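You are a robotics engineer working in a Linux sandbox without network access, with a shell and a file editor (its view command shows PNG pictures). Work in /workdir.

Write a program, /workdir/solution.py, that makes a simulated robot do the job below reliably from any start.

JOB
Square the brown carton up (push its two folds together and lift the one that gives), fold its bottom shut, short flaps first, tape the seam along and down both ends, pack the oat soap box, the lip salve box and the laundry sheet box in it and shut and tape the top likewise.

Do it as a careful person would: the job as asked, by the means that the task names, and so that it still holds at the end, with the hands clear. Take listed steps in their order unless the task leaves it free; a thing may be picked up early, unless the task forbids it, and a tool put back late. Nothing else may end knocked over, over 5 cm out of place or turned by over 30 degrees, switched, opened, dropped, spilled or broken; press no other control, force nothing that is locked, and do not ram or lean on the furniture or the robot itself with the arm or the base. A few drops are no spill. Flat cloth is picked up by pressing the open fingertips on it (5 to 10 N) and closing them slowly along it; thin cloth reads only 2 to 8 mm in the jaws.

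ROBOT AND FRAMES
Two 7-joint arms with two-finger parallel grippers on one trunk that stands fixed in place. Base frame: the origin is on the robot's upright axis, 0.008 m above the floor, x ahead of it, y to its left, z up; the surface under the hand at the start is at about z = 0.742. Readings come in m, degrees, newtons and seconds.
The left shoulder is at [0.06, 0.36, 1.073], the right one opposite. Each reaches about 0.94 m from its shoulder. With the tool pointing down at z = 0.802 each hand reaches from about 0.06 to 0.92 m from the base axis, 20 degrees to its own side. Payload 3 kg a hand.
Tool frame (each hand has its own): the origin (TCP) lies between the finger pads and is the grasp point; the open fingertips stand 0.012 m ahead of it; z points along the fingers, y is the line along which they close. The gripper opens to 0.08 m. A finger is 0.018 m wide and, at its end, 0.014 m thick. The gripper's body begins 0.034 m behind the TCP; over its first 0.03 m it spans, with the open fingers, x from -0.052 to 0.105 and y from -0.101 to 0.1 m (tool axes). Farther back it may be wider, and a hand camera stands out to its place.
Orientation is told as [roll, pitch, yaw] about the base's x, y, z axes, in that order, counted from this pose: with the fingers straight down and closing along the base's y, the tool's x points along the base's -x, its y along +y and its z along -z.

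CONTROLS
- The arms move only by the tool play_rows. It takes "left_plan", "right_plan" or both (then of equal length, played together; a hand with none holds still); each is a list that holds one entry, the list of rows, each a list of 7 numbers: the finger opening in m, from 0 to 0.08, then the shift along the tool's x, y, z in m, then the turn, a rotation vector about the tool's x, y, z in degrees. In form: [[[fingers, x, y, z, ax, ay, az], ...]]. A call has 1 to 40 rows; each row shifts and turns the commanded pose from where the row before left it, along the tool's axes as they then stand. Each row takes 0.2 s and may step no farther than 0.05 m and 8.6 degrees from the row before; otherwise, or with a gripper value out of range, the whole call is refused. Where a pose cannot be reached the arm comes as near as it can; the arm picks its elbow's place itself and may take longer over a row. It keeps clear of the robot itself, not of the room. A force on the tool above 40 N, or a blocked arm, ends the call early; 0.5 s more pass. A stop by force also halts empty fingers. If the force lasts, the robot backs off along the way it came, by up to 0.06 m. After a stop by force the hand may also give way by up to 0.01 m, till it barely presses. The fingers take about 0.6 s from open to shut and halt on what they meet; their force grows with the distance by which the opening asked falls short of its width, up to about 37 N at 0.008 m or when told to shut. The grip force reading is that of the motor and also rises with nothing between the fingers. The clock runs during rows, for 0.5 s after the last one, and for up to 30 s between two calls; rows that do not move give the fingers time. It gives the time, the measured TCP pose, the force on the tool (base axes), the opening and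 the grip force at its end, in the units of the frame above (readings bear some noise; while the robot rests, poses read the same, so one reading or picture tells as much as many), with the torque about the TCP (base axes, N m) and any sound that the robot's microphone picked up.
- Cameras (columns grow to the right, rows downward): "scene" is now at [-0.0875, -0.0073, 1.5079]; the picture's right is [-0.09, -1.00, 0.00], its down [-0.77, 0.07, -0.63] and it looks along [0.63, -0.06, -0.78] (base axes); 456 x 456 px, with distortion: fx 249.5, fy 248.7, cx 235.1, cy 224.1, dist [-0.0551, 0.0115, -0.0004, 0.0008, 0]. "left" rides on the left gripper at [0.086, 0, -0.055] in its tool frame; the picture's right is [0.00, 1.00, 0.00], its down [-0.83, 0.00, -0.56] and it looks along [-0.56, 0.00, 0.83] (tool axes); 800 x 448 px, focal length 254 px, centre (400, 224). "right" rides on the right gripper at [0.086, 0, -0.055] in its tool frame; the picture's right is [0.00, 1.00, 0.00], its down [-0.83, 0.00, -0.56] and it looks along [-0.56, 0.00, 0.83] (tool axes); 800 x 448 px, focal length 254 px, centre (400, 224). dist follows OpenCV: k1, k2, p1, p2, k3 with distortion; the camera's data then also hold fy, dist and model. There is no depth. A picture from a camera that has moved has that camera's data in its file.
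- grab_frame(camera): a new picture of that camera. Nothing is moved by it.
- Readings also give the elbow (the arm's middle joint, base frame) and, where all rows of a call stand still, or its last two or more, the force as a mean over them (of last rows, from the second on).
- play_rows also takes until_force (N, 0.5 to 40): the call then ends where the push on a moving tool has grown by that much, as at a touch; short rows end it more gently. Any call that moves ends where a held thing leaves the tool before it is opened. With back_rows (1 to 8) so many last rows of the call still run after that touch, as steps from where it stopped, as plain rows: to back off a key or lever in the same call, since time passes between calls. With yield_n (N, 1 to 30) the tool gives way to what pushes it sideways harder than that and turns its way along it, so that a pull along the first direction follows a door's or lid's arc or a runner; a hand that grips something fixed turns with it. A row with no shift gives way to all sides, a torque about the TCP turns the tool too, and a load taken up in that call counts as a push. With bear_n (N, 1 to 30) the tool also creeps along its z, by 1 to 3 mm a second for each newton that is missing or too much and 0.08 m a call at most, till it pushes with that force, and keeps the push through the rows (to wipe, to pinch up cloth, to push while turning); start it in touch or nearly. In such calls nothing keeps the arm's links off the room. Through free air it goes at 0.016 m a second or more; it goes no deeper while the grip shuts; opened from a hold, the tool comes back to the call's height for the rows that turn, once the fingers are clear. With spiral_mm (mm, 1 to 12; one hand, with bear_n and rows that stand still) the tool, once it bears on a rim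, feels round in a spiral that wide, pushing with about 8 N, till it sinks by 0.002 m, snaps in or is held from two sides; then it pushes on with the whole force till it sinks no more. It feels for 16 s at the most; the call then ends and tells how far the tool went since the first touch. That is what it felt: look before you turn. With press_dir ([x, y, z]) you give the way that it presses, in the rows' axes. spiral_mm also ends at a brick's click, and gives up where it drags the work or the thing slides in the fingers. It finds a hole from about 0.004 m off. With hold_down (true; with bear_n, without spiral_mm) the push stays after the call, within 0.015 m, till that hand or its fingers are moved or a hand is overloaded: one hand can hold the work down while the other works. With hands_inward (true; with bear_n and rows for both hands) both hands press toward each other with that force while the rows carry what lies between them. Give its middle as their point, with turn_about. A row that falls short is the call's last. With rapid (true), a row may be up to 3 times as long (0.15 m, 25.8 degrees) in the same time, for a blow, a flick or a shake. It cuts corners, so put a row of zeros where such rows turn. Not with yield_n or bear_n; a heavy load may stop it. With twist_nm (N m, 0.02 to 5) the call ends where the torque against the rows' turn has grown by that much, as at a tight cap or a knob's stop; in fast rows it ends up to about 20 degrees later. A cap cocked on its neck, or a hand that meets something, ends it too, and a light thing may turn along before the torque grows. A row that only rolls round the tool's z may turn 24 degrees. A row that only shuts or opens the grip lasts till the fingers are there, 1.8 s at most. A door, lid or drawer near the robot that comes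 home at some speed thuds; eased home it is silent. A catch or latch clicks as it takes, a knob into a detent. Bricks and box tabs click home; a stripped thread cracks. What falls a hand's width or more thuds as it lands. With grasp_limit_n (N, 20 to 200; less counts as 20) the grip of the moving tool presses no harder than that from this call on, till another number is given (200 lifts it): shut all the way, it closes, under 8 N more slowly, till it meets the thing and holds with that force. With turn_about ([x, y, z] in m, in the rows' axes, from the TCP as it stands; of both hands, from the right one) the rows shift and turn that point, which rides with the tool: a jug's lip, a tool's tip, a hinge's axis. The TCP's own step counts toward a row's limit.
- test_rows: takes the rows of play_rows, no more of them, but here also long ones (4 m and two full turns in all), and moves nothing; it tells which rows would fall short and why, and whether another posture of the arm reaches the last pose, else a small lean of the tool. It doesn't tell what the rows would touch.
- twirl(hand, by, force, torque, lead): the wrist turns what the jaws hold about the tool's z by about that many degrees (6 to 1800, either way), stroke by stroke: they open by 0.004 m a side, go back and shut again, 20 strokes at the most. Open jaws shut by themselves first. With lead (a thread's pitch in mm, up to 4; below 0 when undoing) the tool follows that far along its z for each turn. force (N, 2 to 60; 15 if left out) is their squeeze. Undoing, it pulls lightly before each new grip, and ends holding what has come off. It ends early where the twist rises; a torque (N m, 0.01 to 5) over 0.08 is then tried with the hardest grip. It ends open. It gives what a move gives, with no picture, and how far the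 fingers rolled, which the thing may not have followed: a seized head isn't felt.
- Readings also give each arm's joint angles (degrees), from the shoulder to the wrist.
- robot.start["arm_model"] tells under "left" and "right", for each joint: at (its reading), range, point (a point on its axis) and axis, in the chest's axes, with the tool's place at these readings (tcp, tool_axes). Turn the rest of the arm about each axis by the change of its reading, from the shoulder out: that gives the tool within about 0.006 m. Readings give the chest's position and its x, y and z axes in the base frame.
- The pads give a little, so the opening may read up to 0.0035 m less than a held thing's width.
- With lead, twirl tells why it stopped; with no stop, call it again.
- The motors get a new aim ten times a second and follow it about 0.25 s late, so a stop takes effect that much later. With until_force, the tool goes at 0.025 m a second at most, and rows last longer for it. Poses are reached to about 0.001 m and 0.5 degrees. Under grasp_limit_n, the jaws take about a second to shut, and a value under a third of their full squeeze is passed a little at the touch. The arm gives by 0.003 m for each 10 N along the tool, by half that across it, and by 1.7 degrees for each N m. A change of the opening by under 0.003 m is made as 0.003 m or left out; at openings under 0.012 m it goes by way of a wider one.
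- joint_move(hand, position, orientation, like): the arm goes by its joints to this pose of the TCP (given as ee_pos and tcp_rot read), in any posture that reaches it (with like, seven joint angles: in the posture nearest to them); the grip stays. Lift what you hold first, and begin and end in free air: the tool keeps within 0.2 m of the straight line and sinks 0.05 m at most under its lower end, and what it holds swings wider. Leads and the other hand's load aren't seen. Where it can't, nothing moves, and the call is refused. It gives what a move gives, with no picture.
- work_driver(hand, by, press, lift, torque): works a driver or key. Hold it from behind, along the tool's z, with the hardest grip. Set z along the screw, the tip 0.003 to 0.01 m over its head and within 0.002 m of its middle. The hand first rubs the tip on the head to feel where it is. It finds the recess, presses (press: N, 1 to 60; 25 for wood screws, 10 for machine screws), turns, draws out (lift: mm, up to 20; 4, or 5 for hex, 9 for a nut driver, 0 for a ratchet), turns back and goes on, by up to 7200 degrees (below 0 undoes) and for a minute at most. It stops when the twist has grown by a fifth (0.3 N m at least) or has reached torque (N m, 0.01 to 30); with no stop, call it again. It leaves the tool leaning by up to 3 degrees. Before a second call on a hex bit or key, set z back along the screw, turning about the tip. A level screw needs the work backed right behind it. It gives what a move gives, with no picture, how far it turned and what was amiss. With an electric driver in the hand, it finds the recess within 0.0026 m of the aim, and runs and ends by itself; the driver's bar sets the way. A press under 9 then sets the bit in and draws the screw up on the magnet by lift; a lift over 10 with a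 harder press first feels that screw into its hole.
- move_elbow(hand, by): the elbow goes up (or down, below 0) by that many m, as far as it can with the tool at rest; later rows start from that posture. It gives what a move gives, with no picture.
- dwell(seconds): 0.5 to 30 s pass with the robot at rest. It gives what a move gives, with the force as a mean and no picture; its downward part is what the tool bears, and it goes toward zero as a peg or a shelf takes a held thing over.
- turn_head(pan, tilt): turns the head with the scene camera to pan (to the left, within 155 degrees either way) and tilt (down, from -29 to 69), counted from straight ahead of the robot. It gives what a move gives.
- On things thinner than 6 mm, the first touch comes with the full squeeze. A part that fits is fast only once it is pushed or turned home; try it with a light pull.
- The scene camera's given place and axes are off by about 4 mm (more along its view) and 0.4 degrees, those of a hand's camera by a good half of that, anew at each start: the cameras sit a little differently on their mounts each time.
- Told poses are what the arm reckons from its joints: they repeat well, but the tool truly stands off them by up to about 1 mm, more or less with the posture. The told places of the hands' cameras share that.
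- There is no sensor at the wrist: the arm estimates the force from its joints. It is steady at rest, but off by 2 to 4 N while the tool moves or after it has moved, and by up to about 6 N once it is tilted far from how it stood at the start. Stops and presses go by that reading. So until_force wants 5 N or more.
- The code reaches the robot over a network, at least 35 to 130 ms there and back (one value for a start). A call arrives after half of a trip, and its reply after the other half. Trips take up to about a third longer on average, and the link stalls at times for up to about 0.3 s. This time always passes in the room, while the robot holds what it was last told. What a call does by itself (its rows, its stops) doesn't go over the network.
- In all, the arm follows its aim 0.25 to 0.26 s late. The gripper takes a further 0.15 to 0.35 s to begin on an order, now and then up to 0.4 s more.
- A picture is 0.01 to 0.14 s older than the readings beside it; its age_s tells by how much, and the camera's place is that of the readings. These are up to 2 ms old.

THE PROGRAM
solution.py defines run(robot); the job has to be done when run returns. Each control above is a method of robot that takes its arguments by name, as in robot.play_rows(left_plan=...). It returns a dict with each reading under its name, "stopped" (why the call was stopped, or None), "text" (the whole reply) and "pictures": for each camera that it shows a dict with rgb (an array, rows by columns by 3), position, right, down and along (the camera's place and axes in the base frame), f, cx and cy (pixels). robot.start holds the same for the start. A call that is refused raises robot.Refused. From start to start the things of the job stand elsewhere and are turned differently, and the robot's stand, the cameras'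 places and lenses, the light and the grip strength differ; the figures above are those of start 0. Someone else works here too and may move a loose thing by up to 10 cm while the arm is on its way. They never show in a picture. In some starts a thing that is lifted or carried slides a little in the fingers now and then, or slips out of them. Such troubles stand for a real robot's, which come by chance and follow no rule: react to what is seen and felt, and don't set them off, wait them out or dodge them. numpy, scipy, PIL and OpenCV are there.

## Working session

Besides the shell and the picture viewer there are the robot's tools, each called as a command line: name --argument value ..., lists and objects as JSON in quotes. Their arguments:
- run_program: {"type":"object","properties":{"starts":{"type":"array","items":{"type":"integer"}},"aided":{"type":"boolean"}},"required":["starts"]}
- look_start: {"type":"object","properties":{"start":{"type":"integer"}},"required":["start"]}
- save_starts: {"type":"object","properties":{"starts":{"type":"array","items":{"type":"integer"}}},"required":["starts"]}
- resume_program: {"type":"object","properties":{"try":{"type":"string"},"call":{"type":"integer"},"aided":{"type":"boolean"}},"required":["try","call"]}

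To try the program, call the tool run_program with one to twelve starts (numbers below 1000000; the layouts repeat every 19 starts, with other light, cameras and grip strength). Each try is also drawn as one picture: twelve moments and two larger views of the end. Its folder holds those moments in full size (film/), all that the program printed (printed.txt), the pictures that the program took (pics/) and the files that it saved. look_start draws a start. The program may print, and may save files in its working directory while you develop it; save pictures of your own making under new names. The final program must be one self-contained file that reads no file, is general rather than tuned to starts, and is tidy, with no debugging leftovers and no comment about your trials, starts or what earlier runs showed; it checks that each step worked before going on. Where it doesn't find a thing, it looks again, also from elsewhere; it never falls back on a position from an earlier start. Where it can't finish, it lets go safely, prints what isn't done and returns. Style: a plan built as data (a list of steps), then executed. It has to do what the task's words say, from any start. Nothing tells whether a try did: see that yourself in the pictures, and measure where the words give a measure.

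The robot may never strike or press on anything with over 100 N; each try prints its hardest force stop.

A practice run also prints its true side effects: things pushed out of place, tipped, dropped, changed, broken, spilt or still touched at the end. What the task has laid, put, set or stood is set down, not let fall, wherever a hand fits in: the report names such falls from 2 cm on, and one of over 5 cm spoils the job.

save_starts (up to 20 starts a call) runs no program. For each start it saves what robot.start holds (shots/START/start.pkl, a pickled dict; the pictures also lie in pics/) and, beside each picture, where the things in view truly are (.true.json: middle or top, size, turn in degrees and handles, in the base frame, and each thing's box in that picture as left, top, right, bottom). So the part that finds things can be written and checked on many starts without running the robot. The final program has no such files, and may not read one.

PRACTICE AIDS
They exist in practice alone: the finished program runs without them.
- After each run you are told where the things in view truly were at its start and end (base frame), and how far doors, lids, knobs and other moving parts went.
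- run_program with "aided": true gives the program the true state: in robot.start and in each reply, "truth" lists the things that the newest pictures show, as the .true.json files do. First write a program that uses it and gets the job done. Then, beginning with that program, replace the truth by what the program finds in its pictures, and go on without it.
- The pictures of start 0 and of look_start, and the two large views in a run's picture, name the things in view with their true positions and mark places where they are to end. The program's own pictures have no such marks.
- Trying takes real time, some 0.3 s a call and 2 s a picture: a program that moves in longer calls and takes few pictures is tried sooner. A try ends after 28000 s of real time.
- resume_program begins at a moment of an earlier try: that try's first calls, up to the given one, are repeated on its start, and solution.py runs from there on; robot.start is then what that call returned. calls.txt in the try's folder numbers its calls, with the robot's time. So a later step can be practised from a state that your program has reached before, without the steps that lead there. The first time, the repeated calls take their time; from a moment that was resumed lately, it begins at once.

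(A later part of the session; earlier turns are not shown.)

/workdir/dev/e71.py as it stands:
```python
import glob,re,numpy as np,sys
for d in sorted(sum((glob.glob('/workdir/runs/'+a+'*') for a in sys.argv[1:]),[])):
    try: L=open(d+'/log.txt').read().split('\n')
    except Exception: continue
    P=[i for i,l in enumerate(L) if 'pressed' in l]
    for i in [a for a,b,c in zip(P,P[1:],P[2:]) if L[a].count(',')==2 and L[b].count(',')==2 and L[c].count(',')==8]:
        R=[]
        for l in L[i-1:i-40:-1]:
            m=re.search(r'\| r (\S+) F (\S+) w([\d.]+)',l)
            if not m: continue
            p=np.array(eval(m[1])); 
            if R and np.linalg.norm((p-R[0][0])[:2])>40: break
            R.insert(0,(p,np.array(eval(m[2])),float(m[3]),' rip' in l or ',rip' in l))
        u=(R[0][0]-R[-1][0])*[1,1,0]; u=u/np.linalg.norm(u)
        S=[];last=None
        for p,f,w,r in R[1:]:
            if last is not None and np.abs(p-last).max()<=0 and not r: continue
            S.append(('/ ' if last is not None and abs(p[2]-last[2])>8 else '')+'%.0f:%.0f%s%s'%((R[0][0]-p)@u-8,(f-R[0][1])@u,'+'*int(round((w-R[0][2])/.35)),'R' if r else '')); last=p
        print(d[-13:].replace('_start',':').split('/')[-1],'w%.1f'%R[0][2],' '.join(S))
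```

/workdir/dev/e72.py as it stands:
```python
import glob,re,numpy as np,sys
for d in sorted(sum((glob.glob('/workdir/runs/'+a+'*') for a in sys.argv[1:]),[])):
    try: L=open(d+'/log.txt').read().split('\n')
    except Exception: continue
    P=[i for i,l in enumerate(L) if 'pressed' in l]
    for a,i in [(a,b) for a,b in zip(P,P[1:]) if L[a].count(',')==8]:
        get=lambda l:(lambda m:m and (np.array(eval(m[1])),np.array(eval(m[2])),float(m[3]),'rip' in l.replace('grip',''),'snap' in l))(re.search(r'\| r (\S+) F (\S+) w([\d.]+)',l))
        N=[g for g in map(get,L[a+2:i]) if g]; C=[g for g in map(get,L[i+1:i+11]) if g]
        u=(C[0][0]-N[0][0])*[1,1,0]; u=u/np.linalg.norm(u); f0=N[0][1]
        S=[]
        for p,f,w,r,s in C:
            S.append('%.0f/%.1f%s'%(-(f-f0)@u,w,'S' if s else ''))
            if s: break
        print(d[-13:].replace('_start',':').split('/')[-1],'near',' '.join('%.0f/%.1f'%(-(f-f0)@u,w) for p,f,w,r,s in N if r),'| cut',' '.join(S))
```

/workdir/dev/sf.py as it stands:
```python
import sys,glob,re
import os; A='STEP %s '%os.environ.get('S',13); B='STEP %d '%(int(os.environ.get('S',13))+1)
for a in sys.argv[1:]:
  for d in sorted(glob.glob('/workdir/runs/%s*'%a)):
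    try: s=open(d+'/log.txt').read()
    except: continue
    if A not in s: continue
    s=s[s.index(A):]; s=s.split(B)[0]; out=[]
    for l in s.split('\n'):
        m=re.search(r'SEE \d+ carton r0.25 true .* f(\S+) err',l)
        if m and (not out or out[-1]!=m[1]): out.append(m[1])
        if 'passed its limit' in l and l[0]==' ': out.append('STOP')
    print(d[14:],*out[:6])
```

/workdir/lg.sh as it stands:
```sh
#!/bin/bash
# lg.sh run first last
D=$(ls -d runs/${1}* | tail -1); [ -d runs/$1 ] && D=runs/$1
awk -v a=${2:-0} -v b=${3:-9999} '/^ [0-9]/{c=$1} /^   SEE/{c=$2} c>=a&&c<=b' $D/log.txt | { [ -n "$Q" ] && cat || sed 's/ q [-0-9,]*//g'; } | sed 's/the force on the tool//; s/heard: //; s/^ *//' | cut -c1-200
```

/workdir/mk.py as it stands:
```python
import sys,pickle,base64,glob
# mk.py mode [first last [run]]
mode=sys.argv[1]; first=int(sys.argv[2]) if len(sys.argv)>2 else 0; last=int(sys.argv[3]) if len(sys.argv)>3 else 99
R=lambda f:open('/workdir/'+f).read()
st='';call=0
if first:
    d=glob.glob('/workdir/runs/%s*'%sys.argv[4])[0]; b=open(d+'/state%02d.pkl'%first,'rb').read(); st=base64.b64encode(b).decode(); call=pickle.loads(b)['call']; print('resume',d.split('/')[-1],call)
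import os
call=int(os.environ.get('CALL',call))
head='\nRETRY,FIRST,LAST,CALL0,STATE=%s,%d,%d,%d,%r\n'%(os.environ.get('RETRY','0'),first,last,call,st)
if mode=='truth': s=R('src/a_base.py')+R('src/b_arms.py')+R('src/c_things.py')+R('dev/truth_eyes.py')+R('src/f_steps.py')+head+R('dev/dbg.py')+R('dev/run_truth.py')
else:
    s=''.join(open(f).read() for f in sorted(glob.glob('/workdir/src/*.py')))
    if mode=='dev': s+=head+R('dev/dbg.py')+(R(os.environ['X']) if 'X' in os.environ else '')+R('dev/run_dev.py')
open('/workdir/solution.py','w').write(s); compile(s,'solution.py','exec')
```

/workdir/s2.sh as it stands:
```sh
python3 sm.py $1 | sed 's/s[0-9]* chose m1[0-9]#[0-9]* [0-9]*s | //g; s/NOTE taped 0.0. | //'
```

```bash
cd /workdir && cp -r src src_086; bash s2.sh 086 | cut -c1-900; python3 dev/e71.py 084 086 | grep "+" | cut -c1-150; python3 dev/e72.py 084 086 | awk '{n=0; for(i=1;i<=NF;i++) if($i=="cut") n=NF-i; if(n>4||n<2) print}'
```

```text
== 086_start208 s10#278 carton0 NONE | s10#278 carton NONE | s11#301 carton 1,2,1/0.4 c-0 f0,-0,-8,61 | s12#321 carton 0,3,1/0.2 c0 f0,-0,-7,69 | END t932
== 086_start209 s15#384 carton0 NONE | NOTE pressed 1,1,1,1,1,1,0,1,1 | END t950
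== 086_start210 TROUBLE 11 #271 pack take_box the lip salve box is not between the fingers | END t956
== 086_start211 s5 chose m7#1 1s | s8 chose m3#8 12s | END t1012
== 086_start212 NOTE refused 329 joint_move right it found no way there; nothing moved | END t922
== 086_start213 s15#454 F1 heard: thud stopped in row 22 (right hand): the held thing left the tool; t | TROUBLE 15 #454 tape put_gun_back lay_gun_down carry stopped in row 22 (right hand): the held thing left the tool; the commanded p | s15#474 gun 3,-2,1/1.8 | END t980
== 086_start214 END t952
== 086_start215 s5#80 carton0 NONE | s13#380 F3 stopped in row 26 (right hand):  42 N (the readings are from after the stop | TROUBLE 13 #380 fold_short_flaps stopped in row 26 (right hand): the force on the tool passed its limit at 42 N (the readings are  | END t1062
== 086_start216 NOTE pressed 1,1,1,1,1,1,1,1,0 | END t1021
== 086_start217 s2#14 box -3,0,0/5.3 | s9#213 carton -1,0,0/-0.2 c1 f-3,-2,-43,-20 | END t842
== 086_start218 END t1080
084:1003 w22.0 4:2 6:3 8:4 9:3 10:4+ 11:5+ 13:4+ 16:4++ 16:5++ 17:4+++ 19:4+++R / 19:3+++ 22:3++++R / 21:3++++R
084:1003 w22.0 5:1 7:2 8:2+ 10:3+ 11:3+ 13:3++ 14:3++ 16:3++ 17:3+++ 18:2+++R / 18:0+++ 20:2++++R / 20:2++++R
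084:201 w22.0 5:3 5:3 7:3 8:3R / 9:2+ 10:3+R / 10:3+ 11:3+R
084:201 w22.0 5:4 6:4 7:3 9:4 10:4+R / 11:3+ 12:4+R / 12:3+R
084:205 w22.1 4:3 5:3 7:4 9:4 10:5+ 12:5+R / 12:3+ 12:4+R / 14:4+ 15:4+R
084:205 w22.1 4:3 5:3 7:4 8:4+ 10:4+R / 10:2+ 11:4+R / 12:1+R
086:208 w22.0 4:3R / 4:3 5:3R / 6:3+R
086:209 w22.1 4:5R / 4:3+R / 4:3+ 6:4+R
086:218 w21.9 4:3R / 4:3 5:1+R / 6:3+R
086:218 w21.9 3:5R / 4:4R / 4:3+R
084:1000 near 5/22.1 4/22.1 2/22.1 | cut 0/22.1 -2/22.1 1/22.1 0/22.1 3/22.1S
084:1003 near 5/24.5 5/24.8 4/25.2 | cut 2/25.2S
084:1003 near 6/24.1 6/24.5 6/24.5 | cut 5/24.8S
084:201 near 5/22.1 6/22.1 6/22.5 | cut 1/23.0S
086:209 near 4/22.1 4/22.1 5/22.1 | cut 2/22.1 0/22.1 0/22.1 1/22.1 4/22.1S
086:213 near 4/22.1 5/22.1 4/22.1 | cut -1/22.1 1/22.1 -1/22.1 0/22.1 2/22.1S
```

```bash
cd /workdir && Q=1 ./lg.sh 086_start215 372 404 | grep -v "^38[4-9]\|^39[0-1] " | cut -c1-210; ./lg.sh 086_start210 268 292 | grep "SEE.*box\|^27[01]" | cut -c1-120; python3 dev/sf.py 084 086 2>&1 | cut -c1-150 | tail -24
```

```text
372 t774 | l 543,42,1136 F 2,1,-1 w80.0 q 26,-3,6,115,7,57,-31 | r 634,-206,1135 F -0,1,-1 w80.0 q 15,6,-4,102,12,72,-92
SEE 374 carton r0.25 true (612,-75,745) 60.3 upr c92.3 f0,0,-6,-6 err -1,1,0/-0.2 c0 f0,-0,1,-0 q0.56,0.82
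375 t777 | l 454,26,1015 F 2,3,0 w80.0 q 36,-9,3,148,-18,14,-64
376 t779 | r 766,-171,1016 F -0,1,0 w80.0 q 24,32,-9,83,-3,58,-43
377 t781 | l 455,26,896 F 0,1,1 w80.0 q 35,11,-4,141,-75,0,-14 | r 766,-172,926 F 0,0,0 w80.0 q 23,37,-8,88,-3,48,-42
SEE 379 carton r0 true (612,-75,745) 60.3 upr c92.3 f0,0,-6,-6 err -1,1,0/-0.2 c0 f0,-0,1,-0 q0.66,0.79
380 t787 | l 509,-6,826 F 2,-1,3 w80.0 q 15,28,20,128,-43,14,-47 | r 714,-137,854 F -1,3,3 w80.0 q 24,41,-6,90,2,51,-41 stopped in row 26 (right hand):  passed its limit at 42 N (the readings are from
TROUBLE 13 #380 fold_short_flaps stopped in row 26 (right hand):  passed its limit at 42 N (the readings are from after the stop); the commanded pose is now the m
PRINT Could not fold the top's short flaps: stopped in row 26 (right hand):  passed its limit at 42 N (the readings are from after the stop); the commanded pose is now the measured one
SEE 393 carton r0.25 true (606,-71,745) 59.1 upr c92.2 f70,59,-3,-6 err -2,1,0/-1.0 c1 f-1,-0,-0,-2 q0.62,0.87
SEE 393 carton r0.25 true (606,-71,745) 59.1 upr c92.2 f70,59,-3,-6 err -2,1,0/-1.0 c1 f-1,-0,-0,-2 q0.62,0.87
394 t813 | r 440,-500,1105 F 1,1,1 w80.0 q -29,-27,8,140,4,66,-23
395 t815 | l 440,270,1106 F 1,0,-0 w80.0 q -1,-30,13,143,7,67,7
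STEP 13 fold the top's short flaps call 395 t815
CHOSE [] m17#2 0s
396 t818 | l 492,12,1016 F 1,2,0 w80.0 q 18,-3,21,142,-8,14,-75
397 t820 | r 726,-150,1015 F -0,0,0 w80.0 q 27,27,-10,92,-2,57,-38
398 t822 | l 492,12,879 F 1,1,2 w80.0 q 35,18,-5,135,-70,-2,-21 | r 726,-150,917 F -2,2,-0 w80.0 q 26,33,-9,96,-2,46,-38
SEE 400 carton r0 true (606,-71,745) 59.1 upr c92.2 f70,59,-3,-6 err -2,1,0/-1.0 c1 f-1,-0,-0,-2 q0.55,0.81
401 t827 | l 498,8,818 F 3,-2,4 w80.0 q 10,28,24,130,-43,16,-50 | r 712,-140,827 F -4,1,5 w80.0 q 22,42,-4,93,4,44,-42
402 t843
403 t846 | l 506,3,850 F 1,1,-0 w80.0 q 40,25,-11,129,-77,-5,-12 | r 705,-137,877 F -1,-0,0 w80.0 q 26,36,-7,98,2,45,-40
404 t847 | l 507,4,1015 F 2,2,-1 w80.0 q 6,-0,32,139,-10,14,-75 | r 704,-137,1015 F -0,-0,0 w80.0 q 26,25,-7,93,1,60,-39
SEE 268 box r0.16 true (539,245,764) 62.0 err 0,1,-0/-0.3 q0.70,0.97
270 t549 | l 538,243,800 F -2,1,1 w66.0 stopped in row 8 (left hand):  changed by as much as was asked; the commanded po
271 t553 | l 538,243,800 F -1,0,-0 w0.0
SEE 289 box r0.16 true (596,238,764) 62.0 err 0,-0,-0/-0.5 q0.71,0.90
084_start1000 88,87,-60,-60
084_start1003 88,87,-59,-59
084_start200 89,87,-60,-59
084_start201 -0,0,6,6 -0,0,-6,-6 88,87,1,-6
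084_start202 0,0,6,6 0,0,-6,-6 93,91,-2,-6
084_start203 -0,0,6,6 -0,0,-6,-6 86,87,-2,-6
084_start204 0,0,6,6 0,0,-6,-6 88,86,-1,-6
084_start205 88,88,-60,-60
084_start206 0,0,6,6 0,0,-6,-6 88,88,-2,-6
084_start207 86,86,-60,-58
086_start208 87,88,-60,-59
086_start209 -0,0,6,6 -0,0,-6,-6 88,87,-2,-6
086_start210 -0,0,6,6 -0,0,-6,-6 88,86,0,-6
086_start211 0,0,6,6 0,0,-6,-6 88,86,-2,-6
086_start212 0,0,6,6 0,0,-6,-6 92,89,-2,-6
086_start213 -0,0,6,6 -0,0,-6,-6 87,86,-1,-6
086_start214 -0,0,6,6 -0,0,-6,-6 89,87,1,-6
086_start215 0,0,6,6 0,0,-6,-6 STOP 70,59,-3,-6 90,87,-2,-6
086_start216 0,0,6,6 0,0,-6,-6 87,87,-0,-6
086_start217 89,88,-59,-60
086_start218 -0,0,6,6 -0,0,-6,-6 87,86,-0,-6
```

```bash
cd /workdir && python3 mk.py final && python3 dev/unused.py && OMP_NUM_THREADS=1 python3 dev/mock.py 2 13 | tail -3; python3 mk.py final; md5sum solution.py; cp solution.py final_087.py; head -32 solution.py; grep -n "open(\|pickle\|truth" solution.py; ls runs | sed 's/.*start//' | sort -n | uniq | awk '$1>=1000' | tr '\n' ' '
```

```text
1937 lines; >120: 0 max 120
['            print(f"The {name} stays as it fell into the carton: the fingers cannot get at it")', '                print(f"Could not {step.name}: {trouble}")', '            print("Not done:", "; ".join(left.name for left in PLAN[index:]))']
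The lip salve box stays as it fell into the carton: the fingers cannot get at it
The laundry sheet box stays as it fell into the carton: the fingers cannot get at it
13 t844
d83f6350e2d42424d66867718b46e788  solution.py
"""Squares up a flat carton, shuts and tapes its bottom, packs three boxes, shuts and tapes its top.

Lengths are in metres, angles in degrees, places in the base frame. PLAN, at the end, lists the steps.
"""
from contextlib import suppress
from dataclasses import dataclass, replace
from functools import partial
from heapq import heappop, heappush
from itertools import product
from typing import Callable, NamedTuple

import cv2
import numpy as np
from scipy import ndimage
from scipy.spatial.transform import Rotation

# ---------------------------------------------------------------- geometry

UP = np.array([0.0, 0.0, 1.0])
FINGERS_DOWN = np.diag([-1.0, 1.0, -1.0])


def sin(angle):
    return np.sin(np.radians(angle))


def cos(angle):
    return np.cos(np.radians(angle))


def norm(vector):
    return np.linalg.norm(vector, axis=-1)
1000 1001 1002 1003 1004 1005 1006 1007 1008 1009 
```

run_program --starts '[1010,1011,1012,1013,1014,1015,1016,1017,1018,1019]'

```text
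start 1010: the program ran to its end; ended at 1029 s after 502 calls; force stops 0; side effects: none; picture: runs/087_start1010/film.png
truly, at the start (base frame, m): brown carton middle [0.717, -0.083, 0.745], turned -78.0 degrees; oat soap box middle [0.715, 0.175, 0.763], turned 25.0 degrees; brown carton inside top [0.674, -0.093, 0.822], turned -78.0 degrees; lip salve box middle [0.685, 0.254, 0.758], turned 16.0 degrees; laundry sheet box middle [0.657, 0.329, 0.762], turned 23.0 degrees; toiletries tray middle [0.687, 0.25, 0.748], turned 21.0 degrees; brown carton back bottom flap middle [0.661, -0.248, 0.754], turned to 0.0 degrees (shut 90.0, open 0.0); brown carton front bottom flap middle [0.63, -0.102, 0.745], turned to 0.0 degrees (shut 90.0, open 0.0); brown carton back wall middle [0.748, -0.23, 0.754], turned to 178.0 degrees (shut 90.0, open 0.0); brown carton left bottom flap middle [0.627, -0.067, 0.751], turned to 0.0 degrees (shut 90.0, open 0.0); brown carton left wall middle [0.71, -0.049, 0.751], turned to 2.0 degrees (shut 90.0, open 0.0); brown carton back top flap middle [0.835, -0.212, 0.754], turned to 0.0 degrees (shut 90.0, open 0.0); brown carton front top flap middle [0.804, -0.065, 0.745], turned to 0.0 degrees (shut 90.0, open 0.0); brown carton left top flap middle [0.793, -0.031, 0.751], turned to 0.0 degrees (shut 90.0, open 0.0); orange t-shirt middle [0.973, 0.384, 0.779], its own corners (two of the hem, then the upper outer ends) [[0.986, 0.306, 0.749], [0.97, 0.377, 0.749], [1.064, 0.444, 0.748], [0.903, 0.321, 0.748]], the middle of its top edge [0.985, 0.47, 0.752], 21% lying open
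truly, at the end (base frame, m): brown carton middle [0.65, -0.123, 0.796], turned 160.0 degrees; brown carton right top flap middle [0.604, -0.024, 0.842], turned to 90.0 degrees (shut 90.0, open 0.0); toiletries tray middle [0.687, 0.25, 0.748], turned 21.0 degrees; brown carton right wall middle [0.568, -0.012, 0.796], turned to 87.9 degrees (shut 90.0, open 0.0)
truly, parts that move: brown carton back bottom flap turns from 90 (shut) to 0 (open) degrees: 0 at the start, -1.5 to 90.3 on the way, 90 at the end; brown carton front bottom flap turns from 90 (shut) to 0 (open) degrees: 0 at the start, -1.2 to 90.3 on the way, 90 at the end; brown carton back wall turns from 90 (shut) to 0 (open) degrees: 178 at the start, 46.3 to 178 on the way, 92.1 at the end; brown carton left bottom flap turns from 90 (shut) to 0 (open) degrees: 0 at the start, 0 to 143.5 on the way, 89.7 at the end; brown carton left wall turns from 90 (shut) to 0 (open) degrees: 2 at the start, 2 to 133.7 on the way, 87.9 at the end; brown carton back top flap turns from 90 (shut) to 0 (open) degrees: 0 at the start, -102.4 to 90.3 on the way, 90.3 at the end; brown carton front top flap turns from 90 (shut) to 0 (open) degrees: 0 at the start, -102.1 to 90.3 on the way, 90.3 at the end; brown carton left top flap turns from 90 (shut) to 0 (open) degrees: 0 at the start, 0 to 144.3 on the way, 90 at the end
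Could not pack the laundry sheet box: the laundry sheet box is not between the fingers

start 1011: the program ran to its end; ended at 840 s after 423 calls; force stops 0; side effects: none; picture: runs/087_start1011/film.png
truly, at the start (base frame, m): brown carton middle [0.629, -0.164, 0.761], turned -96.0 degrees; oat soap box middle [0.516, 0.232, 0.779], turned -86.0 degrees; brown carton inside top [0.585, -0.159, 0.838], turned -96.0 degrees; lip salve box middle [0.6, 0.232, 0.774], turned -95.0 degrees; laundry sheet box middle [0.68, 0.232, 0.778], turned -88.0 degrees; brown carton back bottom flap middle [0.525, -0.303, 0.77], turned to 0.0 degrees (shut 90.0, open 0.0); brown carton back wall middle [0.613, -0.313, 0.77], turned to 178.0 degrees (shut 90.0, open 0.0); brown carton front bottom flap middle [0.541, -0.154, 0.761], turned to 0.0 degrees (shut 90.0, open 0.0); brown carton left bottom flap middle [0.549, -0.119, 0.767], turned to 0.0 degrees (shut 90.0, open 0.0); brown carton left wall middle [0.633, -0.129, 0.767], turned to 2.0 degrees (shut 90.0, open 0.0); brown carton back top flap middle [0.701, -0.322, 0.77], turned to 0.0 degrees (shut 90.0, open 0.0); toiletries tray middle [0.596, 0.232, 0.764], turned -90.0 degrees; brown carton front top flap middle [0.718, -0.173, 0.761], turned to 0.0 degrees (shut 90.0, open 0.0); brown carton left top flap middle [0.718, -0.138, 0.767], turned to 0.0 degrees (shut 90.0, open 0.0); orange t-shirt middle [0.916, 0.287, 0.795], its own corners (two of the hem, then the upper outer ends) [[0.921, 0.208, 0.765], [0.912, 0.28, 0.765], [1.014, 0.337, 0.764], [0.839, 0.232, 0.764]], the middle of its top edge [0.939, 0.371, 0.768], 21% lying open; washing tub middle [0.925, 0.284, 0.794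], turned -90.0 degrees
truly, at the end (base frame, m): brown carton middle [0.62, -0.052, 0.812], turned 170.0 degrees; brown carton right top flap middle [0.558, 0.038, 0.858], turned to 90.0 degrees (shut 90.0, open 0.0); brown carton back top flap middle [0.634, 0.063, 0.862], turned to 90.3 degrees (shut 90.0, open 0.0); brown carton right wall middle [0.521, 0.043, 0.812], turned to 87.6 degrees (shut 90.0, open 0.0); toiletries tray middle [0.596, 0.232, 0.764], turned -90.0 degrees; brown carton back wall middle [0.641, 0.1, 0.812], turned to 92.4 degrees (shut 90.0, open 0.0); brown carton front top flap middle [0.627, -0.014, 0.862], turned to 90.3 degrees (shut 90.0, open 0.0); red tape gun middle [0.697, -0.598, 0.788], turned -5.0 degrees
truly, parts that move: brown carton back bottom flap turns from 90 (shut) to 0 (open) degrees: 0 at the start, -1.5 to 90.3 on the way, 90 at the end; brown carton back wall turns from 90 (shut) to 0 (open) degrees: 178 at the start, 46.1 to 178 on the way, 92.4 at the end; brown carton front bottom flap turns from 90 (shut) to 0 (open) degrees: 0 at the start, -1.3 to 90.3 on the way, 90 at the end; brown carton left bottom flap turns from 90 (shut) to 0 (open) degrees: 0 at the start, 0 to 144 on the way, 89.7 at the end; brown carton left wall turns from 90 (shut) to 0 (open) degrees: 2 at the start, 2 to 133.9 on the way, 87.6 at the end; brown carton back top flap turns from 90 (shut) to 0 (open) degrees: 0 at the start, -102.1 to 90.3 on the way, 90.3 at the end; brown carton front top flap turns from 90 (shut) to 0 (open) degrees: 0 at the start, -102.6 to 90.3 on the way, 90.3 at the end; brown carton left top flap turns from 90 (shut) to 0 (open) degrees: 0 at the start, 0 to 143.6 on the way, 90 at the end

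start 1012: the program ran to its end; ended at 1212 s after 663 calls; force stops 1, the hardest at 40 N; side effects: none; picture: runs/087_start1012/film.png
truly, at the start (base frame, m): brown carton middle [0.559, -0.047, 0.759], turned -98.0 degrees; oat soap box middle [0.609, 0.208, 0.778], turned 47.0 degrees; brown carton inside top [0.515, -0.041, 0.836], turned -98.0 degrees; lip salve box middle [0.551, 0.269, 0.773], turned 38.0 degrees; laundry sheet box middle [0.496, 0.328, 0.777], turned 45.0 degrees; toiletries tray middle [0.554, 0.266, 0.763], turned 43.0 degrees; brown carton front top flap middle [0.647, -0.06, 0.759], turned to 0.0 degrees (shut 90.0, open 0.0); brown carton left top flap middle [0.648, -0.024, 0.766], turned to 0.0 degrees (shut 90.0, open 0.0); brown carton back top flap middle [0.625, -0.208, 0.769], turned to 0.0 degrees (shut 90.0, open 0.0); brown carton left wall middle [0.564, -0.012, 0.766], turned to 2.0 degrees (shut 90.0, open 0.0); brown carton back wall middle [0.537, -0.195, 0.769], turned to 178.0 degrees (shut 90.0, open 0.0); brown carton front bottom flap middle [0.471, -0.034, 0.759], turned to 0.0 degrees (shut 90.0, open 0.0); brown carton left bottom flap middle [0.48, 0.0, 0.766], turned to 0.0 degrees (shut 90.0, open 0.0); brown carton back bottom flap middle [0.45, -0.183, 0.769], turned to 0.0 degrees (shut 90.0, open 0.0); carton leaflet middle [0.923, -0.048, 0.89], turned -95.0 degrees; red tape gun middle [0.587, -0.444, 0.787], turned -13.0 degrees
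truly, at the end (base frame, m): brown carton middle [0.62, -0.041, 0.81], turned -180.0 degrees; brown carton right top flap middle [0.544, 0.037, 0.857], turned to 90.0 degrees (shut 90.0, open 0.0); brown carton back top flap middle [0.615, 0.075, 0.861], turned to 90.3 degrees (shut 90.0, open 0.0); toiletries tray middle [0.554, 0.268, 0.763], turned 43.0 degrees; red tape gun middle [0.587, -0.444, 0.787], turned -13.0 degrees; brown carton back wall middle [0.615, 0.113, 0.81], turned to 91.8 degrees (shut 90.0, open 0.0); brown carton right wall middle [0.505, 0.036, 0.81], turned to 88.2 degrees (shut 90.0, open 0.0); brown carton front top flap middle [0.62, -0.003, 0.861], turned to 90.3 degrees (shut 90.0, open 0.0); brown carton left top flap middle [0.691, 0.035, 0.857], turned to 90.0 degrees (shut 90.0, open 0.0)
truly, parts that move: brown carton front top flap turns from 90 (shut) to 0 (open) degrees: 0 at the start, -101.7 to 90.3 on the way, 90.3 at the end; brown carton left top flap turns from 90 (shut) to 0 (open) degrees: 0 at the start, 0 to 147 on the way, 90 at the end; brown carton back top flap turns from 90 (shut) to 0 (open) degrees: 0 at the start, -102.8 to 90.3 on the way, 90.3 at the end; brown carton left wall turns from 90 (shut) to 0 (open) degrees: 2 at the start, 2 to 133.8 on the way, 88.2 at the end; brown carton back wall turns from 90 (shut) to 0 (open) degrees: 178 at the start, 46.2 to 178 on the way, 91.8 at the end; brown carton front bottom flap turns from 90 (shut) to 0 (open) degrees: 0 at the start, 0 to 90.3 on the way, 90 at the end; brown carton left bottom flap turns from 90 (shut) to 0 (open) degrees: 0 at the start, 0 to 144.9 on the way, 89.7 at the end; brown carton back bottom flap turns from 90 (shut) to 0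 (open) degrees: 0 at the start, -0.4 to 90.3 on the way, 90 at the end
Could not find the table's edge, the tape gun and the boxes: the lip salve box is not to be seen
Could not find the table's edge, the tape gun and the boxes: the lip salve box is not to be seen
Could not find the table's edge, the tape gun and the boxes: the lip salve box is not to be seen
Could not find the table's edge, the tape gun and the boxes: the lip salve box is not to be seen
Could not find the table's edge, the tape gun and the boxes: the lip salve box is not to be seen
Could not square the carton up: stopped in row 19 (right hand): the force on the tool passed its limit at 40 N (the readings are from after the stop); the commanded pose is now the measured one
Could not pack the lip salve box: the lip salve box is not to be seen

start 1013: the program ran to its end; ended at 1224 s after 640 calls; force stops 0; side effects: none; picture: runs/087_start1013/film.png
truly, at the start (base frame, m): brown carton middle [0.554, -0.192, 0.747], turned -59.0 degrees; oat soap box middle [0.485, 0.356, 0.765], turned -131.0 degrees; brown carton inside top [0.516, -0.215, 0.823], turned -59.0 degrees; lip salve box middle [0.544, 0.297, 0.76], turned -140.0 degrees; laundry sheet box middle [0.601, 0.241, 0.764], turned -133.0 degrees; brown carton left bottom flap middle [0.463, -0.206, 0.753], turned to 0.0 degrees (shut 90.0, open 0.0); brown carton front bottom flap middle [0.478, -0.238, 0.747], turned to 0.0 degrees (shut 90.0, open 0.0); brown carton left wall middle [0.536, -0.162, 0.753], turned to 2.0 degrees (shut 90.0, open 0.0); brown carton back bottom flap middle [0.555, -0.366, 0.756], turned to 0.0 degrees (shut 90.0, open 0.0); toiletries tray middle [0.542, 0.3, 0.75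], turned -135.0 degrees; brown carton back wall middle [0.631, -0.321, 0.756], turned to 178.0 degrees (shut 90.0, open 0.0); brown carton left top flap middle [0.609, -0.118, 0.753], turned to 0.0 degrees (shut 90.0, open 0.0); brown carton front top flap middle [0.63, -0.146, 0.747], turned to 0.0 degrees (shut 90.0, open 0.0); brown carton back top flap middle [0.708, -0.275, 0.756], turned to 0.0 degrees (shut 90.0, open 0.0); orange t-shirt middle [0.867, 0.396, 0.781], its own corners (two of the hem, then the upper outer ends) [[0.88, 0.318, 0.75], [0.864, 0.389, 0.75], [0.959, 0.456, 0.75], [0.796, 0.333, 0.75]], the middle of its top edge [0.88, 0.482, 0.754], 21% lying open; carton leaflet middle [0.921, -0.02, 0.878], turned -93.0 degrees
truly, at the end (base frame, m): brown carton middle [0.627, -0.127, 0.797], turned -159.0 degrees; toiletries tray middle [0.542, 0.3, 0.75], turned -135.0 degrees; brown carton back top flap middle [0.582, -0.02, 0.848], turned to 90.3 degrees (shut 90.0, open 0.0); brown carton back wall middle [0.568, 0.015, 0.797], turned to 91.7 degrees (shut 90.0, open 0.0); brown carton right top flap middle [0.528, -0.081, 0.844], turned to 90.0 degrees (shut 90.0, open 0.0)
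truly, parts that move: brown carton left bottom flap turns from 90 (shut) to 0 (open) degrees: 0 at the start, 0 to 143.3 on the way, 89.7 at the end; brown carton front bottom flap turns from 90 (shut) to 0 (open) degrees: 0 at the start, 0 to 90.4 on the way, 90 at the end; brown carton left wall turns from 90 (shut) to 0 (open) degrees: 2 at the start, 2 to 133.9 on the way, 88.3 at the end; brown carton back bottom flap turns from 90 (shut) to 0 (open) degrees: 0 at the start, -0.5 to 90.3 on the way, 90 at the end; brown carton back wall turns from 90 (shut) to 0 (open) degrees: 178 at the start, 46.1 to 178 on the way, 91.7 at the end; brown carton left top flap turns from 90 (shut) to 0 (open) degrees: 0 at the start, 0 to 142.1 on the way, 90 at the end; brown carton front top flap turns from 90 (shut) to 0 (open) degrees: 0 at the start, -102.1 to 90.4 on the way, 90.3 at the end; brown carton back top flap turns from 90 (shut) to 0 (open) degrees: 0 at the start, -102.8 to 90.3 on the way, 90.3 at the end
Could not tape the top's seam along and down both ends: stopped in row 4 (right hand): the held thing left the tool; the commanded pose is now the measured one
Could not tape the top's seam along and down both ends: stopped in row 5 (right hand): the held thing left the tool; the commanded pose is now the measured one
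Could not tape the top's seam along and down both ends: stopped in row 7 (right hand): the held thing left the tool; the commanded pose is now the measured one

start 1014: the program ran to its end; ended at 999 s after 503 calls; force stops 0; side effects: none; picture: runs/087_start1014/film.png
truly, at the start (base frame, m): brown carton middle [0.648, -0.218, 0.752], turned -73.0 degrees; oat soap box middle [0.645, 0.068, 0.771], turned -11.0 degrees; brown carton inside top [0.605, -0.231, 0.829], turned -73.0 degrees; lip salve box middle [0.666, 0.15, 0.766], turned -20.0 degrees; laundry sheet box middle [0.687, 0.227, 0.77], turned -13.0 degrees; brown carton left bottom flap middle [0.556, -0.21, 0.759], turned to 0.0 degrees (shut 90.0, open 0.0); brown carton front bottom flap middle [0.563, -0.245, 0.752], turned to 0.0 degrees (shut 90.0, open 0.0); toiletries tray middle [0.665, 0.146, 0.756], turned -15.0 degrees; brown carton back bottom flap middle [0.607, -0.388, 0.761], turned to 0.0 degrees (shut 90.0, open 0.0); brown carton left wall middle [0.637, -0.185, 0.759], turned to 2.0 degrees (shut 90.0, open 0.0); brown carton back wall middle [0.692, -0.361, 0.761], turned to 178.0 degrees (shut 90.0, open 0.0); brown carton left top flap middle [0.719, -0.16, 0.759], turned to 0.0 degrees (shut 90.0, open 0.0); brown carton front top flap middle [0.733, -0.192, 0.752], turned to 0.0 degrees (shut 90.0, open 0.0); brown carton back top flap middle [0.777, -0.335, 0.761], turned to 0.0 degrees (shut 90.0, open 0.0)
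truly, at the end (base frame, m): brown carton middle [0.637, -0.193, 0.803], turned -160.0 degrees; toiletries tray middle [0.665, 0.146, 0.756], turned -15.0 degrees
truly, parts that move: brown carton left bottom flap turns from 90 (shut) to 0 (open) degrees: 0 at the start, 0 to 143.7 on the way, 89.7 at the end; brown carton front bottom flap turns from 90 (shut) to 0 (open) degrees: 0 at the start, 0 to 90.3 on the way, 90 at the end; brown carton back bottom flap turns from 90 (shut) to 0 (open) degrees: 0 at the start, -0.2 to 90.3 on the way, 90 at the end; brown carton left wall turns from 90 (shut) to 0 (open) degrees: 2 at the start, 2 to 134.2 on the way, 88.2 at the end; brown carton back wall turns from 90 (shut) to 0 (open) degrees: 178 at the start, 45.8 to 178 on the way, 91.8 at the end; brown carton left top flap turns from 90 (shut) to 0 (open) degrees: 0 at the start, 0 to 142.9 on the way, 90 at the end; brown carton front top flap turns from 90 (shut) to 0 (open) degrees: 0 at the start, -102.6 to 90.3 on the way, 90.3 at the end; brown carton back top flap turns from 90 (shut) to 0 (open) degrees: 0 at the start, -102.4 to 90.3 on the way, 90.3 at the end

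start 1015: the program ran to its end; ended at 875 s after 426 calls; force stops 0; side effects: none; picture: runs/087_start1015/film.png
truly, at the start (base frame, m): brown carton middle [0.724, -0.097, 0.751], turned -79.0 degrees; oat soap box middle [0.787, 0.174, 0.769], turned 74.0 degrees; brown carton inside top [0.68, -0.106, 0.828], turned -79.0 degrees; lip salve box middle [0.708, 0.203, 0.764], turned 65.0 degrees; laundry sheet box middle [0.633, 0.23, 0.768], turned 72.0 degrees; brown carton back bottom flap middle [0.666, -0.262, 0.76], turned to 0.0 degrees (shut 90.0, open 0.0); toiletries tray middle [0.712, 0.201, 0.754], turned 70.0 degrees; brown carton front bottom flap middle [0.637, -0.115, 0.751], turned to 0.0 degrees (shut 90.0, open 0.0); brown carton left bottom flap middle [0.634, -0.079, 0.758], turned to 0.0 degrees (shut 90.0, open 0.0); brown carton back wall middle [0.753, -0.245, 0.76], turned to 178.0 degrees (shut 90.0, open 0.0); brown carton left wall middle [0.717, -0.063, 0.758], turned to 2.0 degrees (shut 90.0, open 0.0); brown carton back top flap middle [0.84, -0.227, 0.76], turned to 0.0 degrees (shut 90.0, open 0.0); red tape gun middle [0.671, -0.557, 0.778], turned -10.0 degrees
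truly, at the end (base frame, m): brown carton middle [0.666, -0.245, 0.802], turned -170.0 degrees; red tape gun middle [0.677, -0.558, 0.778], turned -9.0 degrees; brown carton right top flap middle [0.577, -0.182, 0.848], turned to 90.0 degrees (shut 90.0, open 0.0); brown carton front top flap middle [0.659, -0.207, 0.852], turned to 90.3 degrees (shut 90.0, open 0.0); brown carton right wall middle [0.54, -0.189, 0.802], turned to 88.3 degrees (shut 90.0, open 0.0)
truly, parts that move: brown carton back bottom flap turns from 90 (shut) to 0 (open) degrees: 0 at the start, -1.5 to 90.3 on the way, 90 at the end; brown carton front bottom flap turns from 90 (shut) to 0 (open) degrees: 0 at the start, -1.1 to 90.3 on the way, 90 at the end; brown carton left bottom flap turns from 90 (shut) to 0 (open) degrees: 0 at the start, 0 to 143.8 on the way, 89.7 at the end; brown carton back wall turns from 90 (shut) to 0 (open) degrees: 178 at the start, 46.4 to 178 on the way, 91.7 at the end; brown carton left wall turns from 90 (shut) to 0 (open) degrees: 2 at the start, 2 to 133.6 on the way, 88.3 at the end; brown carton back top flap turns from 90 (shut) to 0 (open) degrees: 0 at the start, -101.4 to 90.2 on the way, 90.2 at the end; brown carton front top flap turns from 90 (shut) to 0 (open) degrees: 0 at the start, -101.8 to 90.3 on the way, 90.3 at the end; brown carton left top flap turns from 90 (shut) to 0 (open) degrees: 0 at the start, 0 to 142.2 on the way, 90 at the end

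start 1016: the program ran to its end; ended at 1058 s after 551 calls; force stops 0; side effects: none; picture: runs/087_start1016/film.png
truly, at the start (base frame, m): brown carton middle [0.628, -0.282, 0.753], turned -63.0 degrees; oat soap box middle [0.67, 0.023, 0.771], turned -10.0 degrees; brown carton inside top [0.589, -0.302, 0.829], turned -63.0 degrees; lip salve box middle [0.691, 0.104, 0.766], turned -19.0 degrees; laundry sheet box middle [0.711, 0.182, 0.77], turned -12.0 degrees; toiletries tray middle [0.69, 0.1, 0.756], turned -14.0 degrees; brown carton front bottom flap middle [0.549, -0.323, 0.753], turned to 0.0 degrees (shut 90.0, open 0.0); brown carton left bottom flap middle [0.537, -0.29, 0.759], turned to 0.0 degrees (shut 90.0, open 0.0); brown carton left wall middle [0.612, -0.251, 0.759], turned to 2.0 degrees (shut 90.0, open 0.0); brown carton back bottom flap middle [0.618, -0.456, 0.762], turned to 0.0 degrees (shut 90.0, open 0.0); brown carton back wall middle [0.697, -0.416, 0.762], turned to 178.0 degrees (shut 90.0, open 0.0); brown carton left top flap middle [0.688, -0.212, 0.759], turned to 0.0 degrees (shut 90.0, open 0.0); brown carton front top flap middle [0.707, -0.242, 0.753], turned to 0.0 degrees (shut 90.0, open 0.0); brown carton back top flap middle [0.776, -0.375, 0.762], turned to 0.0 degrees (shut 90.0, open 0.0); red tape gun middle [0.667, -0.62, 0.78], turned 21.0 degrees; orange t-shirt middle [1.004, 0.213, 0.787], its own corners (two of the hem, then the upper outer ends) [[1.005, 0.134, 0.756], [1.0, 0.206, 0.756], [1.104, 0.258, 0.756], [0.925, 0.161, 0.756]], the middle of its top edge [1.03, 0.296, 0.76], 21% lying open
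truly, at the end (base frame, m): brown carton middle [0.642, -0.32, 0.803], turned -170.0 degrees; brown carton right top flap middle [0.552, -0.256, 0.85], turned to 90.0 degrees (shut 90.0, open 0.0); brown carton front top flap middle [0.635, -0.282, 0.854], turned to 90.3 degrees (shut 90.0, open 0.0); brown carton right wall middle [0.515, -0.264, 0.803], turned to 87.4 degrees (shut 90.0, open 0.0); brown carton back top flap middle [0.615, -0.207, 0.854], turned to 90.3 degrees (shut 90.0, open 0.0); red tape gun middle [0.673, -0.616, 0.78], turned 22.0 degrees
truly, parts that move: brown carton front bottom flap turns from 90 (shut) to 0 (open) degrees: 0 at the start, -0.2 to 90.3 on the way, 90 at the end; brown carton left bottom flap turns from 90 (shut) to 0 (open) degrees: 0 at the start, 0 to 144 on the way, 89.7 at the end; brown carton left wall turns from 90 (shut) to 0 (open) degrees: 2 at the start, 2 to 133.6 on the way, 87.4 at the end; brown carton back bottom flap turns from 90 (shut) to 0 (open) degrees: 0 at the start, -0.5 to 90.3 on the way, 90 at the end; brown carton back wall turns from 90 (shut) to 0 (open) degrees: 178 at the start, 46.4 to 178 on the way, 92.6 at the end; brown carton left top flap turns from 90 (shut) to 0 (open) degrees: 0 at the start, 0 to 144.3 on the way, 90 at the end; brown carton front top flap turns from 90 (shut) to 0 (open) degrees: 0 at the start, -102.5 to 90.3 on the way, 90.3 at the end; brown carton back top flap turns from 90 (shut) to 0 (open) degrees: 0 at the start, -103.3 to 90.3 on the way, 90.3 at the end
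Could not pack the laundry sheet box: the laundry sheet box is not between the fingers

start 1017: the program ran to its end; ended at 890 s after 454 calls; force stops 0; side effects: none; picture: runs/087_start1017/film.png
truly, at the start (base frame, m): brown carton middle [0.635, -0.09, 0.762], turned -88.0 degrees; oat soap box middle [0.723, 0.227, 0.78], turned 91.0 degrees; brown carton inside top [0.59, -0.092, 0.838], turned -88.0 degrees; lip salve box middle [0.639, 0.232, 0.775], turned 82.0 degrees; laundry sheet box middle [0.559, 0.236, 0.779], turned 89.0 degrees; toiletries tray middle [0.643, 0.232, 0.765], turned 87.0 degrees; brown carton front bottom flap middle [0.546, -0.093, 0.762], turned to 0.0 degrees (shut 90.0, open 0.0); brown carton left bottom flap middle [0.548, -0.058, 0.768], turned to 0.0 degrees (shut 90.0, open 0.0); brown carton back bottom flap middle [0.552, -0.243, 0.771], turned to 0.0 degrees (shut 90.0, open 0.0); brown carton left wall middle [0.633, -0.055, 0.768], turned to 2.0 degrees (shut 90.0, open 0.0); brown carton back wall middle [0.641, -0.239, 0.771], turned to 178.0 degrees (shut 90.0, open 0.0); brown carton left top flap middle [0.718, -0.051, 0.768], turned to 0.0 degrees (shut 90.0, open 0.0); brown carton front top flap middle [0.723, -0.086, 0.762], turned to 0.0 degrees (shut 90.0, open 0.0); brown carton back top flap middle [0.73, -0.236, 0.771], turned to 0.0 degrees (shut 90.0, open 0.0)
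truly, at the end (base frame, m): brown carton middle [0.65, -0.119, 0.812], turned 160.0 degrees; toiletries tray middle [0.643, 0.232, 0.765], turned 87.0 degrees; brown carton right top flap middle [0.605, -0.021, 0.859], turned to 90.0 degrees (shut 90.0, open 0.0); brown carton right wall middle [0.569, -0.008, 0.812], turned to 88.3 degrees (shut 90.0, open 0.0)
truly, parts that move: brown carton front bottom flap turns from 90 (shut) to 0 (open) degrees: 0 at the start, -0.5 to 90.3 on the way, 90 at the end; brown carton left bottom flap turns from 90 (shut) to 0 (open) degrees: 0 at the start, 0 to 142.5 on the way, 89.7 at the end; brown carton back bottom flap turns from 90 (shut) to 0 (open) degrees: 0 at the start, -1 to 90.3 on the way, 90 at the end; brown carton left wall turns from 90 (shut) to 0 (open) degrees: 2 at the start, 2 to 133.8 on the way, 88.3 at the end; brown carton back wall turns from 90 (shut) to 0 (open) degrees: 178 at the start, 46.2 to 178 on the way, 91.7 at the end; brown carton left top flap turns from 90 (shut) to 0 (open) degrees: 0 at the start, 0 to 141.8 on the way, 90 at the end; brown carton front top flap turns from 90 (shut) to 0 (open) degrees: 0 at the start, -102.3 to 90.3 on the way, 90.2 at the end; brown carton back top flap turns from 90 (shut) to 0 (open) degrees: 0 at the start, -101.6 to 90.3 on the way, 90.3 at the end
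Could not pack the lip salve box: the lip salve box is not between the fingers

start 1018: the program ran to its end; ended at 937 s after 485 calls; force stops 0; side effects: none; picture: runs/087_start1018/film.png
truly, at the start (base frame, m): brown carton middle [0.704, -0.12, 0.758], turned -83.0 degrees; oat soap box middle [0.656, 0.107, 0.776], turned -55.0 degrees; brown carton inside top [0.66, -0.125, 0.834], turned -83.0 degrees; lip salve box middle [0.729, 0.15, 0.771], turned -64.0 degrees; laundry sheet box middle [0.798, 0.191, 0.775], turned -57.0 degrees; brown carton back bottom flap middle [0.635, -0.28, 0.767], turned to 0.0 degrees (shut 90.0, open 0.0); brown carton front bottom flap middle [0.616, -0.131, 0.758], turned to 0.0 degrees (shut 90.0, open 0.0); brown carton left bottom flap middle [0.616, -0.095, 0.764], turned to 0.0 degrees (shut 90.0, open 0.0); brown carton back wall middle [0.723, -0.269, 0.767], turned to 178.0 degrees (shut 90.0, open 0.0); brown carton left wall middle [0.7, -0.085, 0.764], turned to 2.0 degrees (shut 90.0, open 0.0); toiletries tray middle [0.725, 0.148, 0.761], turned -59.0 degrees; brown carton back top flap middle [0.811, -0.258, 0.767], turned to 0.0 degrees (shut 90.0, open 0.0); brown carton front top flap middle [0.793, -0.109, 0.758], turned to 0.0 degrees (shut 90.0, open 0.0); brown carton left top flap middle [0.784, -0.075, 0.764], turned to 0.0 degrees (shut 90.0, open 0.0)
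truly, at the end (base frame, m): brown carton middle [0.67, -0.237, 0.808], turned -170.0 degrees; brown carton right top flap middle [0.583, -0.173, 0.855], turned to 90.0 degrees (shut 90.0, open 0.0)
truly, parts that move: brown carton back bottom flap turns from 90 (shut) to 0 (open) degrees: 0 at the start, -0.4 to 90.3 on the way, 90 at the end; brown carton front bottom flap turns from 90 (shut) to 0 (open) degrees: 0 at the start, 0 to 90.3 on the way, 90 at the end; brown carton left bottom flap turns from 90 (shut) to 0 (open) degrees: 0 at the start, 0 to 143.1 on the way, 89.7 at the end; brown carton back wall turns from 90 (shut) to 0 (open) degrees: 178 at the start, 46.6 to 178 on the way, 91.5 at the end; brown carton left wall turns from 90 (shut) to 0 (open) degrees: 2 at the start, 2 to 133.4 on the way, 88.5 at the end; brown carton back top flap turns from 90 (shut) to 0 (open) degrees: 0 at the start, -102.5 to 90.3 on the way, 90.3 at the end; brown carton front top flap turns from 90 (shut) to 0 (open) degrees: 0 at the start, -103 to 90.3 on the way, 90.3 at the end; brown carton left top flap turns from 90 (shut) to 0 (open) degrees: 0 at the start, 0 to 141.9 on the way, 90 at the end

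start 1019: the program ran to its end; ended at 976 s after 499 calls; force stops 0; side effects: none; picture: runs/087_start1019/film.png
truly, at the start (base frame, m): brown carton middle [0.686, 0.025, 0.746], turned -101.0 degrees; oat soap box middle [0.521, 0.427, 0.765], turned -168.0 degrees; brown carton inside top [0.643, 0.034, 0.823], turned -101.0 degrees; lip salve box middle [0.533, 0.344, 0.76], turned -177.0 degrees; laundry sheet box middle [0.544, 0.265, 0.764], turned -170.0 degrees; brown carton back bottom flap middle [0.57, -0.105, 0.755], turned to 0.0 degrees (shut 90.0, open 0.0); brown carton front bottom flap middle [0.599, 0.042, 0.746], turned to 0.0 degrees (shut 90.0, open 0.0); brown carton back wall middle [0.657, -0.122, 0.755], turned to 178.0 degrees (shut 90.0, open 0.0); toiletries tray middle [0.532, 0.348, 0.75], turned -172.0 degrees; brown carton left bottom flap middle [0.61, 0.076, 0.753], turned to 0.0 degrees (shut 90.0, open 0.0); brown carton left wall middle [0.693, 0.06, 0.753], turned to 2.0 degrees (shut 90.0, open 0.0); brown carton back top flap middle [0.745, -0.139, 0.755], turned to 0.0 degrees (shut 90.0, open 0.0); brown carton front top flap middle [0.774, 0.008, 0.746], turned to 0.0 degrees (shut 90.0, open 0.0); brown carton left top flap middle [0.776, 0.043, 0.753], turned to 0.0 degrees (shut 90.0, open 0.0)
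truly, at the end (base frame, m): brown carton middle [0.625, -0.05, 0.797], turned 170.0 degrees; brown carton right top flap middle [0.563, 0.04, 0.844], turned to 90.0 degrees (shut 90.0, open 0.0); toiletries tray middle [0.532, 0.348, 0.75], turned -172.0 degrees; brown carton back top flap middle [0.639, 0.065, 0.847], turned to 90.3 degrees (shut 90.0, open 0.0); brown carton right wall middle [0.525, 0.045, 0.797], turned to 87.7 degrees (shut 90.0, open 0.0); brown carton back wall middle [0.646, 0.103, 0.797], turned to 92.3 degrees (shut 90.0, open 0.0); brown carton front top flap middle [0.632, -0.012, 0.847], turned to 90.2 degrees (shut 90.0, open 0.0)
truly, parts that move: brown carton back bottom flap turns from 90 (shut) to 0 (open) degrees: 0 at the start, -0.4 to 90.3 on the way, 90 at the end; brown carton front bottom flap turns from 90 (shut) to 0 (open) degrees: 0 at the start, -0.2 to 90.3 on the way, 90 at the end; brown carton back wall turns from 90 (shut) to 0 (open) degrees: 178 at the start, 46.2 to 178 on the way, 92.3 at the end; brown carton left bottom flap turns from 90 (shut) to 0 (open) degrees: 0 at the start, 0 to 145.6 on the way, 89.7 at the end; brown carton left wall turns from 90 (shut) to 0 (open) degrees: 2 at the start, 2 to 133.8 on the way, 87.7 at the end; brown carton back top flap turns from 90 (shut) to 0 (open) degrees: 0 at the start, -104.3 to 90.3 on the way, 90.3 at the end; brown carton front top flap turns from 90 (shut) to 0 (open) degrees: 0 at the start, -103 to 90.3 on the way, 90.2 at the end; brown carton left top flap turns from 90 (shut) to 0 (open) degrees: 0 at the start, 0 to 143.4 on the way, 90 at the end
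Could not tape the bottom's seam along and down both ends: stopped in row 26 (right hand): the held thing left the tool; the commanded pose is now the measured one
```

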